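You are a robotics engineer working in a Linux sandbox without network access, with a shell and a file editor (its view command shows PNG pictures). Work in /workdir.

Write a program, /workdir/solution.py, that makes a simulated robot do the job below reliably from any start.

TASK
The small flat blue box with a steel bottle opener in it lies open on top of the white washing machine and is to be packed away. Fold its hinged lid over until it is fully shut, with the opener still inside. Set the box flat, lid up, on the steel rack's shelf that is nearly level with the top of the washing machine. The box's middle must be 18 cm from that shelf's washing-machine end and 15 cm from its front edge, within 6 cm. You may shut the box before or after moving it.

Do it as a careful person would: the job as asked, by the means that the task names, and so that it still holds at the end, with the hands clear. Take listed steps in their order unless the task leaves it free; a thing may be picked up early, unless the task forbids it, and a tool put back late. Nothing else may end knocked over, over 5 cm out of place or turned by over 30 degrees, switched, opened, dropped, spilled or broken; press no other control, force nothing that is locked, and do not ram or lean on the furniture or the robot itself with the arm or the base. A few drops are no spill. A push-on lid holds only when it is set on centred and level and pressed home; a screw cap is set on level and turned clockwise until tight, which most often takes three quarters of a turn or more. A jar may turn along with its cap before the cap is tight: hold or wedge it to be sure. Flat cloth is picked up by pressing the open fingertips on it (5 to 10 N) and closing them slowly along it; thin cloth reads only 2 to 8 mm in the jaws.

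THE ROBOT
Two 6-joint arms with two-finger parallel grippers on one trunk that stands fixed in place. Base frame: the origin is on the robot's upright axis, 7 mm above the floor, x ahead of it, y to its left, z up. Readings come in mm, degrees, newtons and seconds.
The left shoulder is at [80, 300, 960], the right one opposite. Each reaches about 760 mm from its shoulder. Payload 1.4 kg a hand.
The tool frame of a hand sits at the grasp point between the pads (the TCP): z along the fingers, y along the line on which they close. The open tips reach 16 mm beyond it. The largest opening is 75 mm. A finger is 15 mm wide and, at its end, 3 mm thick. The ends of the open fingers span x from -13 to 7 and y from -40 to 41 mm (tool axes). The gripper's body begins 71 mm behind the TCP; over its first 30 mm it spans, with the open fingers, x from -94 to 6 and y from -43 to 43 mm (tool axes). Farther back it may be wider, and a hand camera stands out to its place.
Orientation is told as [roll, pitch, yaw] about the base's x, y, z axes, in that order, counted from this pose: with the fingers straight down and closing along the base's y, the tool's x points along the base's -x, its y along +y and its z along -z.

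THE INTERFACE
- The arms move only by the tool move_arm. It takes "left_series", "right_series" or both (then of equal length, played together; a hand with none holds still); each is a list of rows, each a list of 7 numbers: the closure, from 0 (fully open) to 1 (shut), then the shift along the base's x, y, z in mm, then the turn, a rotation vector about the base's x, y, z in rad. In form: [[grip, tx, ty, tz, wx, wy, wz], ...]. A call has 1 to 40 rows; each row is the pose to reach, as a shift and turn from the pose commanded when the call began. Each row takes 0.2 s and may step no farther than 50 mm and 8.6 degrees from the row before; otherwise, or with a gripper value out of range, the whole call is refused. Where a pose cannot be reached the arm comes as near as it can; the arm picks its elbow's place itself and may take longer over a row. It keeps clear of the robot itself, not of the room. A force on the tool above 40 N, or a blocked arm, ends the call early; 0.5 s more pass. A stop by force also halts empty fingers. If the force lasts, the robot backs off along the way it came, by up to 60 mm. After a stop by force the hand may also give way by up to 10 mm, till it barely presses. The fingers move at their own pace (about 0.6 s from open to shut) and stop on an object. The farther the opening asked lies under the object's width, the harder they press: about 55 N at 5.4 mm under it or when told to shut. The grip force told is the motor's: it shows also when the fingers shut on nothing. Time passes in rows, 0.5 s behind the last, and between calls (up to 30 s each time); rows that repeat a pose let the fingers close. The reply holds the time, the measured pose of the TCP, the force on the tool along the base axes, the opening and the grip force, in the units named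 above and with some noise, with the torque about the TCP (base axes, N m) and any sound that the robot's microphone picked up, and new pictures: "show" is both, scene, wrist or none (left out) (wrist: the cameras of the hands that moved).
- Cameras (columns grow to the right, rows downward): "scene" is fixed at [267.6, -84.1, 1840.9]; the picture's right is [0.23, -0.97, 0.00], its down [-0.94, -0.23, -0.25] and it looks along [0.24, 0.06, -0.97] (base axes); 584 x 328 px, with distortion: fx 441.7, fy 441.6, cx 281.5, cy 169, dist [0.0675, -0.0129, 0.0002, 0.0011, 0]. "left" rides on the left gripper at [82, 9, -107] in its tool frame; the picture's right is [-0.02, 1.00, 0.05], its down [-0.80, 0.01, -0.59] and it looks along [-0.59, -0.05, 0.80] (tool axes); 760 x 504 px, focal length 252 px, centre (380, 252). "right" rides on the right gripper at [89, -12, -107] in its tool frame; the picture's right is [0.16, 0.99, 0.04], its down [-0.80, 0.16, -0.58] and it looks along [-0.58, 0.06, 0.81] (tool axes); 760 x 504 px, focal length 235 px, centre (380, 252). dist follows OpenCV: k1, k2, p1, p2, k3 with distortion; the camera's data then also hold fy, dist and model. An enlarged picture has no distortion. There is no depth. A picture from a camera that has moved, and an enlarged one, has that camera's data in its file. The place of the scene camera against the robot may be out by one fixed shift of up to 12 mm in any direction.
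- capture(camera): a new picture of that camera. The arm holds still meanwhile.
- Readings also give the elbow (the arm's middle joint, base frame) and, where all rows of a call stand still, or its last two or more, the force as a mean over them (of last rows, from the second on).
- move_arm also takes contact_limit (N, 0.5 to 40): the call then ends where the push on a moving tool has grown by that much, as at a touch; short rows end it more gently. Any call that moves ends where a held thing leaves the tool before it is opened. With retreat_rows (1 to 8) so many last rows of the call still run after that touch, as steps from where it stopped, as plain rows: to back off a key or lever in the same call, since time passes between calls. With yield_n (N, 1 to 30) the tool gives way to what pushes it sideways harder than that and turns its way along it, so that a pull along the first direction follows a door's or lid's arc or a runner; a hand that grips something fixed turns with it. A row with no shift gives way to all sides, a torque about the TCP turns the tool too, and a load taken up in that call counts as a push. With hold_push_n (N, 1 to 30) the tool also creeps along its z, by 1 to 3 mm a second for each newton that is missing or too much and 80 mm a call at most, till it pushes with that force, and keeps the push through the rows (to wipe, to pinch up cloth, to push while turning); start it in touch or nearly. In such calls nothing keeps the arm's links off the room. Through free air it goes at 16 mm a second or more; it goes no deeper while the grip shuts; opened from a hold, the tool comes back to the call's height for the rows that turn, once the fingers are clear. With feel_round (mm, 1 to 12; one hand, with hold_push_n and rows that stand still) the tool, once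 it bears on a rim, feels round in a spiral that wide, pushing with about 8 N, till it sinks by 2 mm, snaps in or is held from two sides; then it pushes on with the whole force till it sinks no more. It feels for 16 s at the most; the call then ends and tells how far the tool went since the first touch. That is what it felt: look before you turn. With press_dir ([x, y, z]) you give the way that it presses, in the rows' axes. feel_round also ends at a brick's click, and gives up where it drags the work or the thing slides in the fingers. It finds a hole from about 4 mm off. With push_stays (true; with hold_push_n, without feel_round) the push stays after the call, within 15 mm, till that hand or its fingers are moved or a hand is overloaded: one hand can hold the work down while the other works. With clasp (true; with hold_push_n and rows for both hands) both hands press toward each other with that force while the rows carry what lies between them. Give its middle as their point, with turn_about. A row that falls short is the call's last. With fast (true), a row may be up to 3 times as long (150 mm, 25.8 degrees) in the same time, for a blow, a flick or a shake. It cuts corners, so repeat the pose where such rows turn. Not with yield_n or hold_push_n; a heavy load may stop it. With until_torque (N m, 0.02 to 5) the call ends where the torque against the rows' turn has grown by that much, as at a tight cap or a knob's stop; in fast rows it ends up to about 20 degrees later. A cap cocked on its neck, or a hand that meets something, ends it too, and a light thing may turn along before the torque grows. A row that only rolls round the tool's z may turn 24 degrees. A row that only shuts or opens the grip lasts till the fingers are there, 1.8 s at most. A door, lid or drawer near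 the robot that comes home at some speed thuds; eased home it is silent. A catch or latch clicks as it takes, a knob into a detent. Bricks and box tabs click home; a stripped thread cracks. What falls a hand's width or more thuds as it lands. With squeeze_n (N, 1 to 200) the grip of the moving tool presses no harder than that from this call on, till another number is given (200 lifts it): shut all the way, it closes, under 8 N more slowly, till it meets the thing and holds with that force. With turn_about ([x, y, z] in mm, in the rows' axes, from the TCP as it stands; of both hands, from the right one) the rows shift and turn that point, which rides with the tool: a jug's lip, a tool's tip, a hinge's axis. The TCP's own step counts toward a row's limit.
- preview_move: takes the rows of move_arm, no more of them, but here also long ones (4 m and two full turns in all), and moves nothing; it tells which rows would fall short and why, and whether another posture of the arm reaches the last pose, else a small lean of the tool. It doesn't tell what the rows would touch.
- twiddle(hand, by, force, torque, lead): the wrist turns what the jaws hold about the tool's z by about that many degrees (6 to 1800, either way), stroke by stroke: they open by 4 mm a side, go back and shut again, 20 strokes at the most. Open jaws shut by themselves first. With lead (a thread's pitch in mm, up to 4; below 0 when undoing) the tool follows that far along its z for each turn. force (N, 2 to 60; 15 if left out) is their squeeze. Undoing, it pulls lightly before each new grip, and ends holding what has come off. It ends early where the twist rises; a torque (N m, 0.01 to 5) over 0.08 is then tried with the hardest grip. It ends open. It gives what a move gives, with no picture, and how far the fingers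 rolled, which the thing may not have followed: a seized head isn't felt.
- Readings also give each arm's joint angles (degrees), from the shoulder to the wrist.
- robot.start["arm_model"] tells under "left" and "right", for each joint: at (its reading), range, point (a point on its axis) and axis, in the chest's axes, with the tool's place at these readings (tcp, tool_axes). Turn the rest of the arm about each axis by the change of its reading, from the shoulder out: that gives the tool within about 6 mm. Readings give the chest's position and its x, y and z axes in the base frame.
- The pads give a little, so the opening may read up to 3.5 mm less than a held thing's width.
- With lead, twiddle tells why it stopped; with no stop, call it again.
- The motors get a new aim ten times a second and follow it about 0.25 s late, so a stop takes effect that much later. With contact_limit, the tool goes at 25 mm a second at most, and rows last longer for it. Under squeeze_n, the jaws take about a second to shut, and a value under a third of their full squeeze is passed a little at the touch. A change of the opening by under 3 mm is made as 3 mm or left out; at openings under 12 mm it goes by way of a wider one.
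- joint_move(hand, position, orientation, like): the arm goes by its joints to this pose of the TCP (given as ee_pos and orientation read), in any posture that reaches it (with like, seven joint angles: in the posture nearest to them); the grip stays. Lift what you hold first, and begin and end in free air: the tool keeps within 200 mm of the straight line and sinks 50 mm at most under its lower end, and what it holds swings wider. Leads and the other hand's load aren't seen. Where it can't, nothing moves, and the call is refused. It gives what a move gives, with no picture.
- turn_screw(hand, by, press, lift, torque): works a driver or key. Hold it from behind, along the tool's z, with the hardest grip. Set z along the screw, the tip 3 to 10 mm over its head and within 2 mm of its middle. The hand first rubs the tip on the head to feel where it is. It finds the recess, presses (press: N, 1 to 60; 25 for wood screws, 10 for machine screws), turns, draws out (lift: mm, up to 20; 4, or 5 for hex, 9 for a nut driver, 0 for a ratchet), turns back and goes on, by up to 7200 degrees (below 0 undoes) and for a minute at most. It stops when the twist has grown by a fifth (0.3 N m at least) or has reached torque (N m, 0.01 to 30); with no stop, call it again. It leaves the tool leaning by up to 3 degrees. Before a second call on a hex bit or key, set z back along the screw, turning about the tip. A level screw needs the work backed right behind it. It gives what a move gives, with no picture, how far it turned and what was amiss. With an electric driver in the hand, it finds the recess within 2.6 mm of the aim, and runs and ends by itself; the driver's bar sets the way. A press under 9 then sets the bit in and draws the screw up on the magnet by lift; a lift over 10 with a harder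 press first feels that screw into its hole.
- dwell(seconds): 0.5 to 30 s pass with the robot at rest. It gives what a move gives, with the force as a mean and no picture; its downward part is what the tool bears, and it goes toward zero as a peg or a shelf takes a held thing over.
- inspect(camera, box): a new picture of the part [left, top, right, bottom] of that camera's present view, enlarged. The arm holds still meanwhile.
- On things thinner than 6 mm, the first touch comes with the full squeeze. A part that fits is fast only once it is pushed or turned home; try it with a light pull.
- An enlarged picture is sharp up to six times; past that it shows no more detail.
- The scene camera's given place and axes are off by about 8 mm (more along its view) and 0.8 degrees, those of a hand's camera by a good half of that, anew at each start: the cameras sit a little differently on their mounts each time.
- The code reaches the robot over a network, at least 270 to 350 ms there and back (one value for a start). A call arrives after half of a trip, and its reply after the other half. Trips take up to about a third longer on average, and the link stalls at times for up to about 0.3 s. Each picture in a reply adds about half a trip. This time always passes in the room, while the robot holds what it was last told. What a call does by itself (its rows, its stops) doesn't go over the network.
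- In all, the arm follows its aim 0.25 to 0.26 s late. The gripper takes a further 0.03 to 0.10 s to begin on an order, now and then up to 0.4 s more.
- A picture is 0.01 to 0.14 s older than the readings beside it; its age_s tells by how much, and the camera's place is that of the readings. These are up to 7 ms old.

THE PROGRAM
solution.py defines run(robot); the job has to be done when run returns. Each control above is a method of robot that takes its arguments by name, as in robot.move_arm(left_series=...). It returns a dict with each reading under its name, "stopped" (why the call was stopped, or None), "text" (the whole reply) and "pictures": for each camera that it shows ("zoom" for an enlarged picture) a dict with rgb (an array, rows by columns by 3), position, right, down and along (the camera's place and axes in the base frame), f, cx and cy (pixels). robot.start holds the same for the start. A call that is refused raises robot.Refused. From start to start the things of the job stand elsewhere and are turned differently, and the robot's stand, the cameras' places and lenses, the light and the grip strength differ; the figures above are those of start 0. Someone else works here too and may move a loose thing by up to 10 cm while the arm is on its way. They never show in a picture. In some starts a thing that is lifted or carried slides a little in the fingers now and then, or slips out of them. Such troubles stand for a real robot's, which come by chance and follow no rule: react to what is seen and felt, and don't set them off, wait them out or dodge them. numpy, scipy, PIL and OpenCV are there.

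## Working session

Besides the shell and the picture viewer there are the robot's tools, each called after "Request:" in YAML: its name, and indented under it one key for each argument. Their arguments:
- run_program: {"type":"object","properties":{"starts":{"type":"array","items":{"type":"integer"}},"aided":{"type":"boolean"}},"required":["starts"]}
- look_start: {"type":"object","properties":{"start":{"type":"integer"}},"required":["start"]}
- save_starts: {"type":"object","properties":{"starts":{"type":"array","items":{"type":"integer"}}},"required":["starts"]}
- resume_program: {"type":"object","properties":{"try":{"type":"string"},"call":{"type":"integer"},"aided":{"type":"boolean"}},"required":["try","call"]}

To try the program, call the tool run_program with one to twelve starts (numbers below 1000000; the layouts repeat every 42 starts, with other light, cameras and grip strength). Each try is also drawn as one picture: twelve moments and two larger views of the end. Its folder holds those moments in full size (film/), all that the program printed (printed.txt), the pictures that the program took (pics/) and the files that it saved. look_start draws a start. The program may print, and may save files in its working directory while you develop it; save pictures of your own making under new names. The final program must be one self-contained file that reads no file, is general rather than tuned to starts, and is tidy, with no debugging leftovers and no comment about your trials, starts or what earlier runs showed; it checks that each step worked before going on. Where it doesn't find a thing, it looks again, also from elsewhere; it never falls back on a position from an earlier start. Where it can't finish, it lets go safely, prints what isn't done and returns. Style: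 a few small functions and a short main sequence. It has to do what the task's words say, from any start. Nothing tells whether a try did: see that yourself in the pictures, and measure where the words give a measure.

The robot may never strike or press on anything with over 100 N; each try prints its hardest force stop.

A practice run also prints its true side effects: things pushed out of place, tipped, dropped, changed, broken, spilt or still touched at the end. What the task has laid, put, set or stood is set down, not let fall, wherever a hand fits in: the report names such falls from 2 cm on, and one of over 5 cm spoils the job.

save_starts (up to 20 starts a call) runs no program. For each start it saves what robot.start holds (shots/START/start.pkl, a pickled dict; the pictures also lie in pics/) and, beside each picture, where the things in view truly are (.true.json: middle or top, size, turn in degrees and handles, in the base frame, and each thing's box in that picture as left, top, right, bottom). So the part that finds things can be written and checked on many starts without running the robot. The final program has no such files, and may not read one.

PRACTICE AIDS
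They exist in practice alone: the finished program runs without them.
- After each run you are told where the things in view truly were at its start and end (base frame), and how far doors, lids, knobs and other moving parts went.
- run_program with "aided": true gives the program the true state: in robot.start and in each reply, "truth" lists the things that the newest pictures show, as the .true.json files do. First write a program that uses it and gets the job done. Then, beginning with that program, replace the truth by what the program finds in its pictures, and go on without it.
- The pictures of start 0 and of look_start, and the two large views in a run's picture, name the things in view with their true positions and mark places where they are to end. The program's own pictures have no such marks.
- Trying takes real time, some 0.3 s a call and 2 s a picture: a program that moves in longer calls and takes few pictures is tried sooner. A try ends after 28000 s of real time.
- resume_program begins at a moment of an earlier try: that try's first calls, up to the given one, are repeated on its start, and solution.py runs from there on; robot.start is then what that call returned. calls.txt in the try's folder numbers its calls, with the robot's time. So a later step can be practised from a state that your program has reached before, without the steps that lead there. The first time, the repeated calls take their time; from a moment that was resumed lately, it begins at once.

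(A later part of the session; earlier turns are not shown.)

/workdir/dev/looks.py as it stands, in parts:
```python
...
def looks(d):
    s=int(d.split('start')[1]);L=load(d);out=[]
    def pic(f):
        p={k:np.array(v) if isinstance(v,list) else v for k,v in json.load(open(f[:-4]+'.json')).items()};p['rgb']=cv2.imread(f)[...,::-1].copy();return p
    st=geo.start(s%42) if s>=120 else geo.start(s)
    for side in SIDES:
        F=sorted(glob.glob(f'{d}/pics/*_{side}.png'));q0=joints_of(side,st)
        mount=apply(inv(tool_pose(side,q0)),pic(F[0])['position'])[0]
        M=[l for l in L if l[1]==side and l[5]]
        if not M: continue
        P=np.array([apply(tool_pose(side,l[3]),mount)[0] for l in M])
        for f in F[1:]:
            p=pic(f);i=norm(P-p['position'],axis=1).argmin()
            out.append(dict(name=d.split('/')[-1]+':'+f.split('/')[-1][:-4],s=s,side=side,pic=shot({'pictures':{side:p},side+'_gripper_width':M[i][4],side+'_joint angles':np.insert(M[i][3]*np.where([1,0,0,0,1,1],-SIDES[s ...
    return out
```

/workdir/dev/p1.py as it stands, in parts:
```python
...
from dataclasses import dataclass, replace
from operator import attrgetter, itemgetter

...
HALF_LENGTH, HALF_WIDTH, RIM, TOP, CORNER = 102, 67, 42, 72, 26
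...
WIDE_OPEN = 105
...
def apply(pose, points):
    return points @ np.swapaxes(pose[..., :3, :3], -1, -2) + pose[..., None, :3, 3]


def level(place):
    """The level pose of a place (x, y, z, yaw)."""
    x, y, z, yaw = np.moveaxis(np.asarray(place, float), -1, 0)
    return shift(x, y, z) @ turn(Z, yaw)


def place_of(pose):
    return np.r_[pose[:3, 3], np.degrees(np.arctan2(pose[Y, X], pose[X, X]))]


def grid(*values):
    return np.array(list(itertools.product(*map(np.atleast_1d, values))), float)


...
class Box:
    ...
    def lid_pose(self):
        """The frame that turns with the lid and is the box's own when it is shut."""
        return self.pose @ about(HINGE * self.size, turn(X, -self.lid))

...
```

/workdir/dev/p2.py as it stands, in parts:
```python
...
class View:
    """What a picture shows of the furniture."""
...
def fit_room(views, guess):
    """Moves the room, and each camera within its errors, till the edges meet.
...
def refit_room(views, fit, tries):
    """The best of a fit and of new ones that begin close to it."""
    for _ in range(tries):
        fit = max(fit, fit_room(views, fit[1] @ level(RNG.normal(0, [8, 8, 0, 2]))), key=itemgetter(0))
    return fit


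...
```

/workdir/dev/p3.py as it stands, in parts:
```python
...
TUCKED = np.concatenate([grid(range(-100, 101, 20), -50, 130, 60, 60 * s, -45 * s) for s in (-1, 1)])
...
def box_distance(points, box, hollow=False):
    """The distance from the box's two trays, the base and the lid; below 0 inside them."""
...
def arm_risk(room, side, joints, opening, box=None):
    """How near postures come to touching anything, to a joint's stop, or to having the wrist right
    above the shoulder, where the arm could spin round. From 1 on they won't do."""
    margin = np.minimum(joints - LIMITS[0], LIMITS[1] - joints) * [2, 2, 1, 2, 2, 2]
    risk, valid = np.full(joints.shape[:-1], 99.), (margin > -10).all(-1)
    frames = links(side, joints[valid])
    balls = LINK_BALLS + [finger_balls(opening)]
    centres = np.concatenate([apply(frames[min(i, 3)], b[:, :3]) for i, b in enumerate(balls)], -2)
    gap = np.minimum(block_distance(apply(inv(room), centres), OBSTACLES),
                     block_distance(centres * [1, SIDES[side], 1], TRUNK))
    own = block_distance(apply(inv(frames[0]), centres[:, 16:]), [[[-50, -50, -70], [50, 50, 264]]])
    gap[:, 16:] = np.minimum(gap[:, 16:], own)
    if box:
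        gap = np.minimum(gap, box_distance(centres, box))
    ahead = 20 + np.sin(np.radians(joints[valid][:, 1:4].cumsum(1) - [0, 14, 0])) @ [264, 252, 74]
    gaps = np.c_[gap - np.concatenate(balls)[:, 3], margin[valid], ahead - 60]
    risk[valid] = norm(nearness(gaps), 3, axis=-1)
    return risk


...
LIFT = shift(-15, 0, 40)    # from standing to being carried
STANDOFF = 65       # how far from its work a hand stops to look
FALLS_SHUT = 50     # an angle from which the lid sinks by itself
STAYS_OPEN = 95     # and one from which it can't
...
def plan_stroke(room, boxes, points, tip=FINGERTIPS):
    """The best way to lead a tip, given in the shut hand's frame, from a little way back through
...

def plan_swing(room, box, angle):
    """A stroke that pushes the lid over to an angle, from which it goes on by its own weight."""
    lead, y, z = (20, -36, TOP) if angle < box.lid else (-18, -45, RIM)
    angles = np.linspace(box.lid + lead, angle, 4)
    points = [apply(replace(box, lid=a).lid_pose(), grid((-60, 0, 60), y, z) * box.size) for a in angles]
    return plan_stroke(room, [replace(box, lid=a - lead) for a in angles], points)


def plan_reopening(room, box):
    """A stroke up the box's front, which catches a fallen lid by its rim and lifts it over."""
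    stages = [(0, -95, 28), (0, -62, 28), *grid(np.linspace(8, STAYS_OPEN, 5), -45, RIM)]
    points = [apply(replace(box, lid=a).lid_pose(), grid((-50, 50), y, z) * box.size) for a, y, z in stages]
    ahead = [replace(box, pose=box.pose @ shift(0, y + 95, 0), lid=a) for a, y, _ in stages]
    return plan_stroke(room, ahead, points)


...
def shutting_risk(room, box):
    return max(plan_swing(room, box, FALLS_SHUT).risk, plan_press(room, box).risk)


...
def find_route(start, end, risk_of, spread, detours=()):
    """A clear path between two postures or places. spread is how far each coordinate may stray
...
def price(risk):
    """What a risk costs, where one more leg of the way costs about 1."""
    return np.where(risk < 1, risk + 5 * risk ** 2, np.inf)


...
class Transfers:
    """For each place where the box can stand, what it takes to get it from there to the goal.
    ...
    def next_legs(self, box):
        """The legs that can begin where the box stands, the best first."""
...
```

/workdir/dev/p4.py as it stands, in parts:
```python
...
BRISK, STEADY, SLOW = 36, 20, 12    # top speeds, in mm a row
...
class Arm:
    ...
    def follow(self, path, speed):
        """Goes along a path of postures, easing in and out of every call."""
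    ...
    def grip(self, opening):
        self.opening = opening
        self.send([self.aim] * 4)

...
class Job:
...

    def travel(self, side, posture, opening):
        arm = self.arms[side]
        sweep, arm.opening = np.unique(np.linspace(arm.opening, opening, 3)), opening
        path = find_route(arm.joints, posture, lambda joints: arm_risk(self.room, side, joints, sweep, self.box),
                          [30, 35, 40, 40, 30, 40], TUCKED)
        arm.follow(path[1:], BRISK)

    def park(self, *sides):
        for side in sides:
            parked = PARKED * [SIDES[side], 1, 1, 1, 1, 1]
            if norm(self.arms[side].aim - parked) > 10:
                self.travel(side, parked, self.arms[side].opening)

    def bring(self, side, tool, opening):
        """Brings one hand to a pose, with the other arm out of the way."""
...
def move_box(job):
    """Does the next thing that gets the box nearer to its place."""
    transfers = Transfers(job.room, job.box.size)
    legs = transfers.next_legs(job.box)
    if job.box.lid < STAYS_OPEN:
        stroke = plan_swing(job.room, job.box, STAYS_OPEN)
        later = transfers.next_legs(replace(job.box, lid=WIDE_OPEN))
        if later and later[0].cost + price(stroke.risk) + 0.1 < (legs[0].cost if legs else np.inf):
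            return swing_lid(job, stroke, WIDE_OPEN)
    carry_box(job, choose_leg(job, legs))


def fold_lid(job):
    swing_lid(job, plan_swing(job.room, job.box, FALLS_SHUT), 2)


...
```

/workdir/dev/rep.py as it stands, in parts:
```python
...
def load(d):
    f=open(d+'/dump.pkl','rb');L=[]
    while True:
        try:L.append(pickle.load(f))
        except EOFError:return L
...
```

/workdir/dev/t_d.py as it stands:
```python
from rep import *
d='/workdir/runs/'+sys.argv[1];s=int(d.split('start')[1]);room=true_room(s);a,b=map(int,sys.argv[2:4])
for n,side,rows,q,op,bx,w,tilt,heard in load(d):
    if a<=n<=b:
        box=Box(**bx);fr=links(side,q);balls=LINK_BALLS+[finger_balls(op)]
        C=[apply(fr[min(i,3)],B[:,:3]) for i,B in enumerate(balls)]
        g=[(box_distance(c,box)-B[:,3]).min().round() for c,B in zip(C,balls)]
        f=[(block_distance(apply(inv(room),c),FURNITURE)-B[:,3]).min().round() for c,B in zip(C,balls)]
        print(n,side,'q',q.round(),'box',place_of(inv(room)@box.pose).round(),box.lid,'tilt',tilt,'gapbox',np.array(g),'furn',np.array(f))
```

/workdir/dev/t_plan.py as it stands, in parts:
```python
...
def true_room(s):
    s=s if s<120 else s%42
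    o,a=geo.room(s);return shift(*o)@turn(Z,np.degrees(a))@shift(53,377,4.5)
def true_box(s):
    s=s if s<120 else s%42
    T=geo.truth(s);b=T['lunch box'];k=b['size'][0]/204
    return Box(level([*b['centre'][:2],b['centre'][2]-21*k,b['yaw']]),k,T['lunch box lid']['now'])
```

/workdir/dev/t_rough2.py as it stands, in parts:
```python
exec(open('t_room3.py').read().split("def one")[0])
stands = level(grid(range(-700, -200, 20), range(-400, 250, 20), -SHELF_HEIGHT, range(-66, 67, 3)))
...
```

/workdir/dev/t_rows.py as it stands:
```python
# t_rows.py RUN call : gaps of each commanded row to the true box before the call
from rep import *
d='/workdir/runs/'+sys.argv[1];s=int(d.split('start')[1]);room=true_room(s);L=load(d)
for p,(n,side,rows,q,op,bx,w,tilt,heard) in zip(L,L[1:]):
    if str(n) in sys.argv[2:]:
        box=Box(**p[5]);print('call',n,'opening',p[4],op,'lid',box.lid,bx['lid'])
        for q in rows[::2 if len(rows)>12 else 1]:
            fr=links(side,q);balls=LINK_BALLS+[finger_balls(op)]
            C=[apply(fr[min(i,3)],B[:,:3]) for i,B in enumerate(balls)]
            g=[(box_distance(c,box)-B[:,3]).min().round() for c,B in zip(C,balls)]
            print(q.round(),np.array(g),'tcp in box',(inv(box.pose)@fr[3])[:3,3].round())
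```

View /workdir/dev/m1.png

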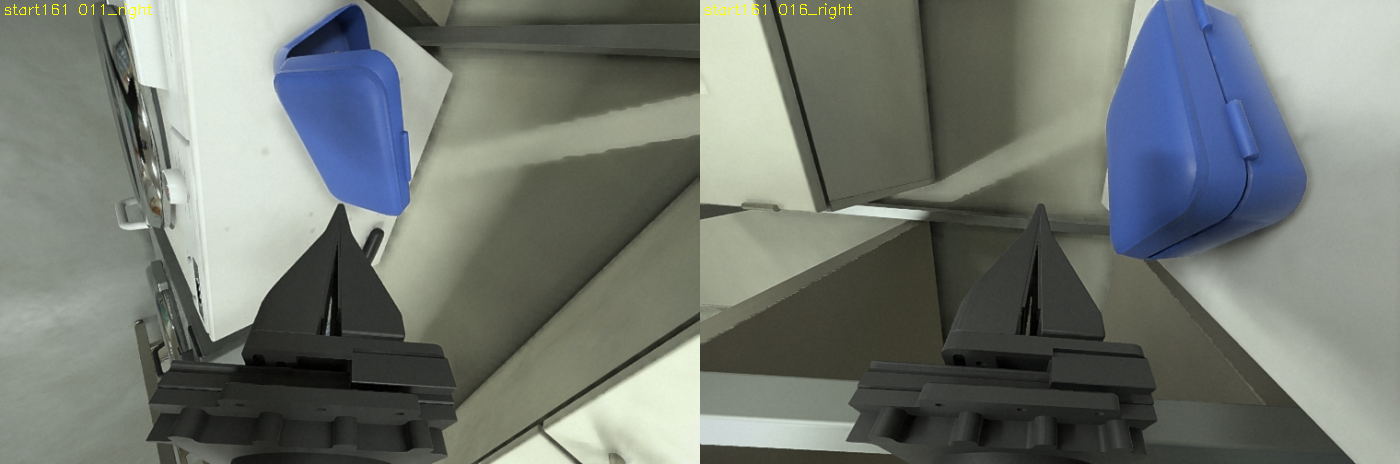

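```bash
cd /workdir/dev; cat t_plan.py mock.py; cat > t_first.py <<'E'
from t_plan import *
def one(s):
    room,box=true_room(s),true_box(s)
    if box.lid>90: return
    T=Transfers(room,box.size);legs=T.next_legs(box);later=T.next_legs(replace(box,lid=WIDE_OPEN));st=plan_swing(room,box,STAYS_OPEN)
    f=lambda L:f"{L[0].cost:.2f} {L[0].side[0]}{'lid' if L[0].grasp.on_lid else 'wall'}" if L else '-'
    sw=later and later[0].cost+price(st.risk)+.1<(legs[0].cost if legs else np.inf)
    print(s,place_of(inv(room)@box.pose)[[0,1,3]].round(),'direct',f(legs),'later',f(later),f'stroke {st.risk:.2f} {st.side[0]}','SWING' if sw else '',f'reopen {plan_reopening(room,replace(box,lid=2)).risk:.2f}',flush=True)
for s in range(42): one(s)
E
time python t_first.py
```

```text
import os;os.environ['OMP_NUM_THREADS']=os.environ['OPENBLAS_NUM_THREADS']='1'
exec(compile(''.join(open(f).read() for f in ('p1.py','p2.py','p2b.py','p3.py')),'sol','exec'))
import geo,time,sys
from multiprocessing import Pool
np.set_printoptions(suppress=True,linewidth=200,precision=2)
def true_room(s):
    s=s if s<120 else s%42
    o,a=geo.room(s);return shift(*o)@turn(Z,np.degrees(a))@shift(53,377,4.5)
def true_box(s):
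    s=s if s<120 else s%42
    T=geo.truth(s);b=T['lunch box'];k=b['size'][0]/204
    return Box(level([*b['centre'][:2],b['centre'][2]-21*k,b['yaw']]),k,T['lunch box lid']['now'])
# kinematic dry run of the whole program: mock.py [layouts]
import os;os.environ['OMP_NUM_THREADS']=os.environ['OPENBLAS_NUM_THREADS']='1'
src=''.join(l for f in ('p1.py','p2.py','p2b.py','p3.py','p4.py') for l in open(f) if not l.rstrip().endswith('#D'))
exec(compile(src,'sol','exec'))
exec(open('t_plan.py').read().split("'exec'))")[1])
G={}
def say(*a): G['out']+=' '+' '.join(map(str,a))
def send(self,postures):
    postures=np.clip(postures,LIMITS[0]+1,LIMITS[1]-1);q=postures[-1];self.aim=q;G['rows']+=len(postures)+4
    r=arm_risk(G['room'],self.side,postures,0);G['risk']=max(G['risk'],r.max())
    if r.max()>.45: import traceback;say('!',[f.name for f in traceback.extract_stack()][-3],str(postures[r.argmax()].round().astype(int).tolist()).replace(' ',''))
    self.reply={**self.reply,self.side+'_joint angles':np.insert(q*np.where([1,0,0,0,1,1],-SIDES[self.side],1)+[0,0,0,0,90,0],2,0),'text':''}
Arm.send=send
def holds(a,g): return True
def find_room(r): return 0,G["room"],np.eye(4)
def sight(b): return Sighting(b,np.eye(4),1,0)
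def search_box(o,room,last): return sight(last or G['box']),1
def track_box(o,last,d): return sight(last)
Job.scene_outline=Job.hand_outline=scene_close_up=lambda *a:None
_pl=press_lid
def press_lid(job): job.arms['left'].clicked=True;_pl(job)
_bs=begin_stroke
def begin_stroke(job,s): say(f's{s.side[0]}{s.risk:.1f}');return _bs(job,s)
_cb=carry_box
def carry_box(job,l):
    held=inv(l.grasp.tool(lifted(job.box)))@lifted(job.box).pose;P=(inv(job.room)@tool_pose(l.side,l.path)@held)[:,:3,3];p=place_of(inv(job.room)@l.target.pose)
    say(f"|{l.side[0]}{'lid' if l.grasp.on_lid else 'wall'}{abs(l.grasp.point[0])}{' FRONT'*int(P[:,0].min()<0)}",str(p[[0,1,3]].round().astype(int).tolist()).replace(' ',''));_cb(job,l)
class R: Refused=KeyError
def one(s):
    t=time.time();rng=np.random.default_rng(s+int(os.environ.get('SEED',0)))
    room=true_room(s)@level(rng.normal(0,[6,6,3,.7]));b=true_box(s);b=replace(b,pose=b.pose@level(rng.normal(0,[5,5,2,1])))
    G.update(room=room,box=b,out=str(s),risk=0,rows=0);r=R();r.start=geo.start(s)
    import builtins;p=builtins.print;builtins.print=say
    try: run(r)
    finally: builtins.print=p
    return G['out'][:260]+f" risk {G['risk']:.2f} {G['rows']/5:.0f}s ({time.time()-t:.0f})"
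if __name__=='__main__':
    for o in Pool(2).imap(one,map(int,sys.argv[1:]) if sys.argv[1:] else range(42)): print(o,flush=True)
0 [  98. -203.   23.] direct 2.58 rlid later 2.60 rlid stroke 0.07 r  reopen 0.11
2 [ 187. -225. -140.] direct 3.31 rlid later 3.39 rwall stroke 0.07 r  reopen 0.12
3 [ 184. -235.  157.] direct 3.23 llid later 3.86 llid stroke 0.11 l  reopen 3.27
4 [  53. -247.  -78.] direct - later 4.01 rwall stroke 0.06 r SWING reopen 0.07
5 [  99. -281. -120.] direct 5.27 rlid later 3.28 rwall stroke 0.07 r SWING reopen 0.08
6 [  92. -267. -180.] direct 5.35 rlid later 4.37 lwall stroke 0.09 l SWING reopen 0.15
7 [  86. -266.   50.] direct 2.65 rlid later 2.69 rlid stroke 0.12 r  reopen 0.29
9 [  47. -225.  -94.] direct - later 2.76 lwall stroke 0.07 l SWING reopen 0.08
10 [ 198. -227.    0.] direct 3.24 llid later 3.65 rwall stroke 0.06 r  reopen 0.14
11 [  96. -289. -148.] direct 3.81 rlid later 3.46 rwall stroke 0.05 r SWING reopen 0.07
12 [ 157. -241. -156.] direct 7.46 rlid later 5.36 rwall stroke 0.05 r SWING reopen 0.35
13 [  86. -268. -149.] direct 2.92 rlid later 2.97 rlid stroke 0.04 r  reopen 0.08
14 [ 172. -240.  154.] direct 5.24 llid later 3.89 rlid stroke 0.22 l SWING reopen 1.16
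15 [ 168. -231. -111.] direct - later 3.34 rwall stroke 0.05 r SWING reopen 0.07
16 [ 110. -269.  -29.] direct - later 4.12 lwall stroke 0.07 r SWING reopen 0.14
18 [  42. -216.   86.] direct - later 2.27 llid stroke 0.31 r SWING reopen 0.57
19 [  15. -251.   86.] direct - later 2.69 llid stroke 0.62 r SWING reopen 1.40
21 [ 172. -207.  -33.] direct - later 3.53 rwall stroke 0.06 r SWING reopen 0.09
22 [ 118. -253.  -51.] direct - later 2.45 lwall stroke 0.05 r SWING reopen 0.07
23 [  92. -282.   81.] direct - later 3.40 rlid stroke 0.61 r SWING reopen 2.03
25 [  49. -234.  139.] direct 2.79 llid later 2.79 llid stroke 0.15 l  reopen 0.27
26 [  69. -199.  129.] direct 2.85 llid later 2.70 llid stroke 0.49 l  reopen 2.97
27 [  85. -208.  110.] direct - later 2.70 llid stroke 0.75 r SWING reopen 4.62
28 [  64. -224.   13.] direct 2.64 rlid later 2.56 llid stroke 0.06 r  reopen 0.09
29 [  27. -237.  -74.] direct - later 2.36 lwall stroke 0.06 l SWING reopen 0.08
30 [  56. -252.   60.] direct 4.45 rlid later 2.42 rlid stroke 0.16 r SWING reopen 0.18
31 [ 140. -191.    1.] direct - later 3.25 rwall stroke 0.06 r SWING reopen 0.08
32 [ 141. -241.  176.] direct 3.11 rlid later 3.12 rlid stroke 0.08 r  reopen 0.22
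33 [ 111. -221.   43.] direct 2.29 rlid later 2.30 rlid stroke 0.10 r  reopen 0.14
34 [ 187. -210.  -57.] direct 4.44 llid later 1.76 llid stroke 0.05 r SWING reopen 0.07
35 [ 139. -221.  132.] direct 3.94 llid later 2.79 llid stroke 0.47 l  reopen 5.82
37 [ 140. -293.   72.] direct - later 2.54 rlid stroke 0.28 r SWING reopen 0.54
38 [  72. -238.  -43.] direct - later 3.96 lwall stroke 0.06 r SWING reopen 0.08
39 [ 150. -238.  125.] direct - later 2.73 rlid stroke 0.37 r SWING reopen 0.86
40 [ 113. -226.   89.] direct - later 3.54 rlid stroke 0.62 r SWING reopen 1.26
41 [  55. -264.   82.] direct - later 6.03 llid stroke 0.46 l SWING reopen 1.35
real	3m45.411s
user	2m29.166s
sys	0m1.068s
```

```bash
cd /workdir/dev && grep -vE '^  ([0-9]|1[0-9]|[4-9][0-9]|3[3-9]) ' ../runs/023_start162/log.txt | cut -c1-230 | head -34; python t_d.py 023_start162 20 31; python t_rows.py 023_start162 29 30 | head -24
```

```text
room [334.2  40.4 773.2   5.9] box (array([ 138. , -245.6,   70.5,  119.6]), 'ERR [-0.4 -3.9 -1.1 -0.6] size -0.7 lid 0.8 tilt 0')
STEP find_box
4 scene lead 0.26 [ 137.5 -242.7   70.7  120.1] size 1.107 lid 105 match 0.73 stray 0.00 ERR [-1.2 -1.  -0.9 -0.1] size -0.0 lid 0.4 tilt 0
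7 afar lead 0.54 [ 139.2 -241.    71.1  119.9] size 1.109 lid 105 match 0.72 stray 0.00 ERR [ 0.2  0.9 -0.5 -0.3] size 0.1 lid 0.1 tilt 0
STEP move_box
LEG right lid [  0 -42  57] 2.35 [ 162.  138.    0. -150.] q [ 19.5  -8.  113.1  46.2  38.9  69.7]
12 close [ 139.3 -244.9   69.2  122.1] size 1.109 lid 104 match 0.98 stray 0.00 ERR [ 0.8 -3.  -2.4  1.9] size 0.1 lid -0.7 tilt 0
15 close [ 136.5 -247.4   67.9  122.2] size 1.109 lid 104 match 0.73 stray 0.00 ERR [-1.8 -5.7 -3.6  2.1] size 0.1 lid -1.4 tilt 0
18 gripped ERR [-1.8 -5.7 -3.6  3.1] size 0.1 lid -1.4 tilt 0 
  20 t99 r n5 lag [-17.6  -4.  -25.4] dq [-0.2  1.6  1.7  3.8 -1.4 -2. ] F [ 0. -1. -6.] w 30.4   
21 lifted ERR [  0.2 -10.7  -7.6   5.1] size 0.1 lid 0.0 tilt 1 [-4.  -0.6 -2.4]
  22 t106 r n27 lag [-14.5 -11.9 -25.7] dq [-0.1  1.   1.2  4.3  1.1 -1.1] F [ 2. -0. -3.] w 30.4   
  23 t112 r n27 lag [ -4.1 -13.5 -24. ] dq [-0.1  1.5 -0.   3.5  2.  -1.2] F [-5. -4. -5.] w 30.4   
24 over ERR [ 0.3 -0.8 16.4  3.9] size 0.1 lid 0.0 tilt 3 [-3.2 -8.1 -5.9]
  25 t116 r n11 lag [-1.8  0.5 12.8] dq [ 0.1 -1.  -0.6  0.9 -0.2 -0.2] F [2. 2. 3.] w 30.1   
25 down ERR [  8.3 -10.8  -1.6   1.9] size 0.1 lid 1.6 tilt 0 [-2.6 -2.   5.5]
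  26 t117 r n3 lag [-0.5  1.3  0.5] dq [ 0.1  0.4 -0.9  0.5 -0.1 -0.1] F [-12.  -9.  -4.] w 30.1   
  27 t119 r n4 lag [ 0.2  0.4 -0.9] dq [ 0.   0.5 -0.8  0.4 -0.1 -0.1] F [3. 2. 1.] w 74.6   
  28 t123 r n16 lag [-0.2  1.6 -8.7] dq [ 0.2  1.1 -0.4  0.2  0.2  0.3] F [7. 6. 1.] w 74.6   
29 close [ 160.9  136.1   -1.4 -148.5] size 1.109 lid 104 match 0.84 stray 0.00 ERR [  6.4 -12.8  -2.9   3.3] size 0.1 lid -1.5 tilt 0
STEP fold_lid
  30 t128 r n24 lag [ -9.6 -31.8  38.2] dq [  6.8 -14.9   5.3   3.   29.3 -55.6] F [ 1. -0.  1.] w 0.0  stopped in row 9 (right hand): the held thing left the tool; the commanded pose is now the measured one 
SETBACK the right arm stopped short (stopped in row 9 (right hand): the held thing left the tool; the commanded pose is now the 
STEP find_box
  31 t134 r n28 lag [ 4.4 -0.9 -1.8] dq [ 0.1  0.7 -0.2 -0.8 -0.2  0.3] F [ 3. -2.  1.] w 0.0   
  32 t141 r n28 lag [ 1.5 -3.8  0.2] dq [ 0.2  0.3 -0.3 -0.5 -0.4  0.2] F [ 1. -3.  1.] w 0.0   
34 scene lead 0.01 [ 216.9   13.    70.3 -161.8] size 1.072 lid 2 match 0.44 stray 0.00 ERR [ 17.6 -68.5  68.8   1.1] size -3.6 lid -102.6 tilt 0
37 afar lead 0.18 [ 202.5   82.6    2.9 -162.2] size 1.101 lid 105 match 0.66 stray 0.00 ERR [-3.7 -0.8  1.4  0.6] size -0.7 lid -0.0 tilt 0
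STEP move_box
LEG left wall [ 55 -64  28] 1.76 [162. 162.   0. 135.] q [-20.8  22.8 124.2   2.6 -19.3 -41.3]
39 close [ 196.8   85.4    3.9 -161.1] size 1.101 lid 104 match 0.63 stray 0.00 ERR [-9.7  1.4  2.3  1.7] size -0.7 lid -1.2 tilt 0
42 close [ 198.9   85.4    4.  -161.2] size 1.101 lid 103 match 0.70 stray 0.00 ERR [-7.6  1.6  2.5  1.7] size -0.7 lid -1.5 tilt 0
46 gripped ERR [-7.6  0.6  2.5  1.7] size -0.7 lid -1.5 tilt 0 
50 lifted ERR [-7.6 -0.4  9.5  2.7] size -0.7 lid 0.0 tilt 2 [-0.  -0.4  0.1]
20 right q [ 20.  -5. 100.  65.  38.  71.] box [ 121. -239.  113.  117.] 105.0 tilt 1 gapbox [215. 160.  94.  -1. -22.] furn [250. 209. 164. 135. 193.]
22 right q [25. 25. 69. 50. 17. 30.] box [188. -58.  98. 162.] 105.0 tilt 3 gapbox [252. 157. 120.  -2. -17.] furn [225. 125.  58.  86. 160.]
23 right q [38. 60. 25. 54. -4.  7.] box [ 143.  136.   21. -154.] 105.0 tilt 3 gapbox [238. 157. 135.  14. -13.] furn [129.  19.  31.  23. 133.]
25 right q [37. 61. 30. 46. -5.  6.] box [ 151.  145.   -1. -152.] 103.4 tilt 0 gapbox [256. 154. 130.  10. -12.] furn [127.  28.  43.  38. 137.]
26 right q [37. 62. 30. 46. -5.  6.] box [ 152.  145.   -1. -152.] 103.5 tilt 0 gapbox [255. 154. 130.  10. -12.] furn [126.  27.  43.  38. 138.]
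27 right q [37. 62. 30. 46. -5.  6.] box [ 152.  145.   -1. -152.] 105.0 tilt 0 gapbox [255. 153. 129.  10.   6.] furn [126.  28.  43.  38. 112.]
28 right q [36. 45. 52. 42. -6.  5.] box [ 152.  145.   -1. -152.] 105.0 tilt 0 gapbox [324. 209. 168.  54.   8.] furn [170.  33.  28.  32.  98.]
30 right q [ 25.  39.  61.  37. -12.  19.] box [ 203.   79.   -1. -163.] 105.0 tilt 0 gapbox [340. 221. 181.  73.  25.] furn [199. 114.  93.  79. 133.]
31 right q [-33.  12.  92.  41.  -7.  10.] box [ 203.   79.   -1. -163.] 105.0 tilt 0 gapbox [448. 495. 492. 415. 467.] furn [241. 244. 168. 165. 148.]
call 30 opening 75 0 lid 105.0 105.0
[35. 44. 52. 42. -6.  5.] [329. 217. 177.  64.  21.] tcp in box [ 44. 152. 205.]
[34. 43. 52. 41. -6.  6.] [332. 224. 187.  74.  33.] tcp in box [ 42. 162. 213.]
[32. 41. 53. 40. -7.  9.] [340. 237. 203.  84.  55.] tcp in box [ 42. 184. 225.]
[28. 39. 57. 38. -9. 13.] [350. 246. 212.  95.  76.] tcp in box [ 50. 212. 223.]
[ 24.  38.  62.  37. -12.  20.] [356. 248. 215. 102.  94.] tcp in box [ 61. 237. 209.]
[ 20.  39.  66.  35. -16.  28.] [358. 247. 216. 105. 106.] tcp in box [ 71. 253. 190.]
[ 18.  40.  68.  34. -21.  38.] [355. 244. 218. 103. 112.] tcp in box [ 76. 258. 177.]
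[ 16.  42.  68.  34. -27.  49.] [347. 240. 220.  99. 112.] tcp in box [ 72. 255. 173.]
[ 16.  45.  65.  33. -32.  58.] [334. 231. 212.  93. 104.] tcp in box [ 62. 246. 172.]
[ 16.  49.  62.  33. -36.  66.] [319. 217. 199.  88.  92.] tcp in box [ 50. 234. 169.]
[ 17.  52.  58.  34. -39.  72.] [305. 204. 187.  82.  80.] tcp in box [ 40. 222. 167.]
[ 18.  54.  56.  34. -41.  74.] [297. 195. 179.  79.  72.] tcp in box [ 34. 213. 166.]
```

```bash
cd /workdir/dev; cat room.log; python - <<'E'
s=open('p3.py').read()
a=s.index('def plan_swing(');b=s.index('def plan_reopening(')
s=s[:a]+'''def plan_folding(room, box):
    """A stroke that pushes the lid forward till it sinks by its own weight."""
    angles = np.linspace(box.lid + 25, FALLS_SHUT, 4)
    points = [apply(replace(box, lid=a).lid_pose(), grid((-60, 0, 60), -36, TOP) * box.size) for a in angles]
    return plan_stroke(room, [replace(box, lid=a - 25) for a in angles], points)


def plan_opening(room, box):
    """A level stroke that pushes an upright lid back till it falls wide open."""
    stages = (-25, box.lid), (10, 92), (45, 108), (80, 124)
    points = [apply(box.pose, grid((-60, 0, 60), y, 160) * box.size) for y, _ in stages]
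    return plan_stroke(room, [replace(box, lid=a) for _, a in stages], points)


'''+s[b:]
s=s.replace("plan_swing(room, box, FALLS_SHUT).risk","plan_folding(room, box).risk")
s=s.replace("gap = np.minimum(gap, box_distance(centres, box))","gap = np.minimum(gap, box_distance(centres, box) - 10)")
s=s.replace("STANDOFF = 65 ","STANDOFF = 80 ")
open('p3.py','w').write(s)
s=open('p4.py').read()
s=s.replace("plan_swing(job.room, job.box, STAYS_OPEN)","plan_opening(job.room, job.box)").replace("plan_swing(job.room, job.box, FALLS_SHUT)","plan_folding(job.room, job.box)")
a=s.index('    def travel(');b=s.index('    def park(')
s=s[:a]+'''    def travel(self, side, posture, opening):
        """Moves an empty hand. Its jaws open or shut where they have the most room."""
        arm = self.arms[side]
        sweep = np.unique(np.linspace(arm.opening, opening, 3))
        risk_of = partial(arm_risk, self.room, side, opening=sweep, box=self.box)
        path = find_route(arm.joints, posture, risk_of, [30, 35, 40, 40, 30, 40], TUCKED)[1:]
        if opening != arm.opening:
            clearest = risk_of(path).clip(0.03).argmin()
            arm.follow(path[:clearest + 1], BRISK)
            arm.grip(opening)
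            path = path[clearest:]
        arm.follow(path, BRISK)

'''+s[b:]
open('p4.py','w').write(s)
s=open('p1.py').read()
s=s.replace("from operator import","from functools import partial\nfrom operator import")
open('p1.py','w').write(s)
E
sed -i 's/plan_swing(room,box,STAYS_OPEN)/plan_opening(room,box)/; s/,f.reopen.*,flush/,flush/' t_first.py; time python t_first.py
```

```text
0 [  98. -203.   23.] direct 2.85 rlid later 2.87 rlid stroke 0.06 r 
2 [ 187. -225. -140.] direct 3.61 rlid later 3.58 rwall stroke 0.03 r 
3 [ 184. -235.  157.] direct 3.54 llid later 4.16 llid stroke 0.12 r 
4 [  53. -247.  -78.] direct - later 4.24 rwall stroke 0.06 r SWING
5 [  99. -281. -120.] direct 5.45 rlid later 3.43 rwall stroke 0.04 r SWING
6 [  92. -267. -180.] direct 5.60 rlid later 5.30 lwall stroke 0.05 l SWING
7 [  86. -266.   50.] direct 3.06 rlid later 3.09 rlid stroke 0.09 r 
9 [  47. -225.  -94.] direct - later 2.91 lwall stroke 0.03 r SWING
10 [ 198. -227.    0.] direct 3.45 llid later 3.86 rwall stroke 0.05 r 
11 [  96. -289. -148.] direct 4.01 rlid later 3.68 rwall stroke 0.04 r SWING
12 [ 157. -241. -156.] direct 7.99 rlid later 5.89 rwall stroke 0.04 r SWING
13 [  86. -268. -149.] direct 3.40 rlid later 3.48 rwall stroke 0.03 r 
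14 [ 172. -240.  154.] direct 5.56 llid later 4.22 rlid stroke 0.15 l SWING
15 [ 168. -231. -111.] direct - later 3.47 rwall stroke 0.04 r SWING
16 [ 110. -269.  -29.] direct - later 4.36 lwall stroke 0.07 r SWING
18 [  42. -216.   86.] direct - later 2.55 llid stroke 0.11 r SWING
19 [  15. -251.   86.] direct - later 2.99 llid stroke 0.18 r SWING
21 [ 172. -207.  -33.] direct - later 3.77 rwall stroke 0.04 r SWING
22 [ 118. -253.  -51.] direct - later 2.62 lwall stroke 0.05 l SWING
23 [  92. -282.   81.] direct - later 4.01 rlid stroke 0.21 r SWING
25 [  49. -234.  139.] direct 2.96 llid later 2.97 llid stroke 0.08 r 
26 [  69. -199.  129.] direct 3.14 llid later 3.02 llid stroke 0.22 l 
27 [  85. -208.  110.] direct - later 2.89 llid stroke 0.21 r SWING
28 [  64. -224.   13.] direct 2.89 rlid later 2.75 llid stroke 0.05 r 
29 [  27. -237.  -74.] direct - later 2.54 lwall stroke 0.05 r SWING
30 [  56. -252.   60.] direct - later 2.67 rlid stroke 0.09 r SWING
31 [ 140. -191.    1.] direct - later 3.47 rwall stroke 0.05 r SWING
32 [ 141. -241.  176.] direct 3.40 rlid later 3.40 rlid stroke 0.05 l 
33 [ 111. -221.   43.] direct 2.60 rlid later 2.61 rlid stroke 0.07 r 
34 [ 187. -210.  -57.] direct 4.78 llid later 1.96 llid stroke 0.03 r SWING
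35 [ 139. -221.  132.] direct 7.25 llid later 3.13 llid stroke 0.37 r SWING
37 [ 140. -293.   72.] direct - later 2.81 rlid stroke 0.11 r SWING
38 [  72. -238.  -43.] direct - later 4.21 lwall stroke 0.05 l SWING
39 [ 150. -238.  125.] direct - later 2.90 rlid stroke 0.11 r SWING
40 [ 113. -226.   89.] direct - later 3.90 rlid stroke 0.17 r SWING
41 [  55. -264.   82.] direct - later 7.10 llid stroke 0.16 l SWING
real	3m24.948s
user	2m25.115s
sys	0m0.819s
```

```bash
cd /workdir/dev && sleep 560; cat room.log
```

```text
(no output)
```

```bash
cd /workdir/dev && sleep 570; cat room.log; ps aux | grep t_room3 | head -3
```

```text
(no output)
```

```bash
cd /workdir/dev && sleep 420; cat room.log
```

```text
209 [ 14.5 -17.8  -1.9  -0.5] [243] [ 6.5  2.1 -2.9  0.2] 258
308 [21.7  2.8  3.1 -1.3] [260] [ 2.7  0.3 -3.2 -0.2] 261
[ 1.5 -1.6 -2.3  0. ] [3.7 5.8 3.6 0.4] [2.2 3.6 2.5 0.3]
[ 1.6 -1.3 -2.1 -0.1] [3.6 5.6 3.8 0.4] [2.2 3.2 2.3 0.3]
200 21.116474120616914 [196.  261.9 341. ]

real	37m35.297s
user	68m25.405s
sys	0m10.183s
```

```bash
cd /workdir/dev; cat looks.py; cat > t_room4.py <<'E'
exec(open('t_room3.py').read().split("def one")[0])
import glob,json
def load(d):
    f=open(d+'/dump.pkl','rb');L=[]
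    while True:
        try:L.append(pickle.load(f))
        except EOFError:return L
def pic(f):
    p={k:np.array(v) if isinstance(v,list) else v for k,v in json.load(open(f[:-3]+'json')).items()};p['rgb']=cv2.imread(f)[...,::-1]
    if 'scene' in f: return {**p,"errors": np.repeat([9, 0.6], 3), "pivot": p["position"], "fingers": []}
    return {**p,"errors": np.repeat([7, 2.5], 3), "pivot": p['position']+137*p['along'],'fingers':[1]}
def one(d):
    s=int(d.split('start')[1]);F=sorted(f for f in glob.glob(d+'/pics/*.png') if 'zoom' not in f)
    V=[View(pic(f)) for f in [F[2],F[0],F[1]]+F[3:5]];tr=true_room(s)
    a=refit_room(V[:3],fit_room(V[:3],tr@level([5,5,0,1])),10)
    b=refit_room(V,fit_room(V,a[1]),4)
    return s,place_of(inv(tr)@a[1]),place_of(inv(tr)@b[1])
R=Pool(2).map(one,[d for d in sorted(glob.glob('../runs/02[123]_*')) if '167' not in d],1)
for r in R:
    if max(norm(r[1][:2]),norm(r[2][:2]))>10: print(*r)
for k in (1,2): e=np.array([r[k] for r in R]);print(e.mean(0),e.std(0))
E
time python t_room4.py
```

```text
# hand pictures of aided runs with joints and true box
from rep import *
import json
def looks(d):
    s=int(d.split('start')[1]);L=load(d);out=[]
    def pic(f):
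        p={k:np.array(v) if isinstance(v,list) else v for k,v in json.load(open(f[:-4]+'.json')).items()};p['rgb']=cv2.imread(f)[...,::-1].copy();return p
    st=geo.start(s%42) if s>=120 else geo.start(s)
    for side in SIDES:
        F=sorted(glob.glob(f'{d}/pics/*_{side}.png'));q0=joints_of(side,st)
        mount=apply(inv(tool_pose(side,q0)),pic(F[0])['position'])[0]
        M=[l for l in L if l[1]==side and l[5]]
        if not M: continue
        P=np.array([apply(tool_pose(side,l[3]),mount)[0] for l in M])
        for f in F[1:]:
            p=pic(f);i=norm(P-p['position'],axis=1).argmin()
            out.append(dict(name=d.split('/')[-1]+':'+f.split('/')[-1][:-4],s=s,side=side,pic=shot({'pictures':{side:p},side+'_gripper_width':M[i][4],side+'_joint angles':np.insert(M[i][3]*np.where([1,0,0,0,1,1],-SIDES[side],1)+[0,0,0,0,90,0],2,0)},side),q=M[i][3],opening=M[i][4],box=Box(**M[i][5]),n=M[i][0]))
    return out
145 [ -2.  -12.4  -1.9  -0.3] [ 0.  -5.3 -4.  -0.2]
148 [-8.4 -9.6 -0.1 -0.7] [ 1.8 -0.2 -8.  -0.1]
158 [ 0.5  8.4  2.4 -0.2] [ 0.3 11.   1.5 -0.4]
160 [ -0.2 -13.6  -2.6  -0.7] [  0.3 -14.   -3.5  -0.6]
161 [-7.7 -8.8 -2.2  0.4] [-6.2 -4.9 -2.2  0.4]
165 [ -4.2 -10.5  -3.1   0.3] [ 0.  -5.9 -4.8  0.1]
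166 [ 7.2  0.2 -6.2  0.3] [13.8  6.  -4.9  0. ]
[ 0.1 -2.5 -2.1 -0.1] [4.3 5.8 3.3 0.4]
[ 0.9 -0.5 -2.5 -0.1] [4.3 5.4 3.  0.4]
real	1m55.119s
user	3m43.429s
sys	0m1.656s
```

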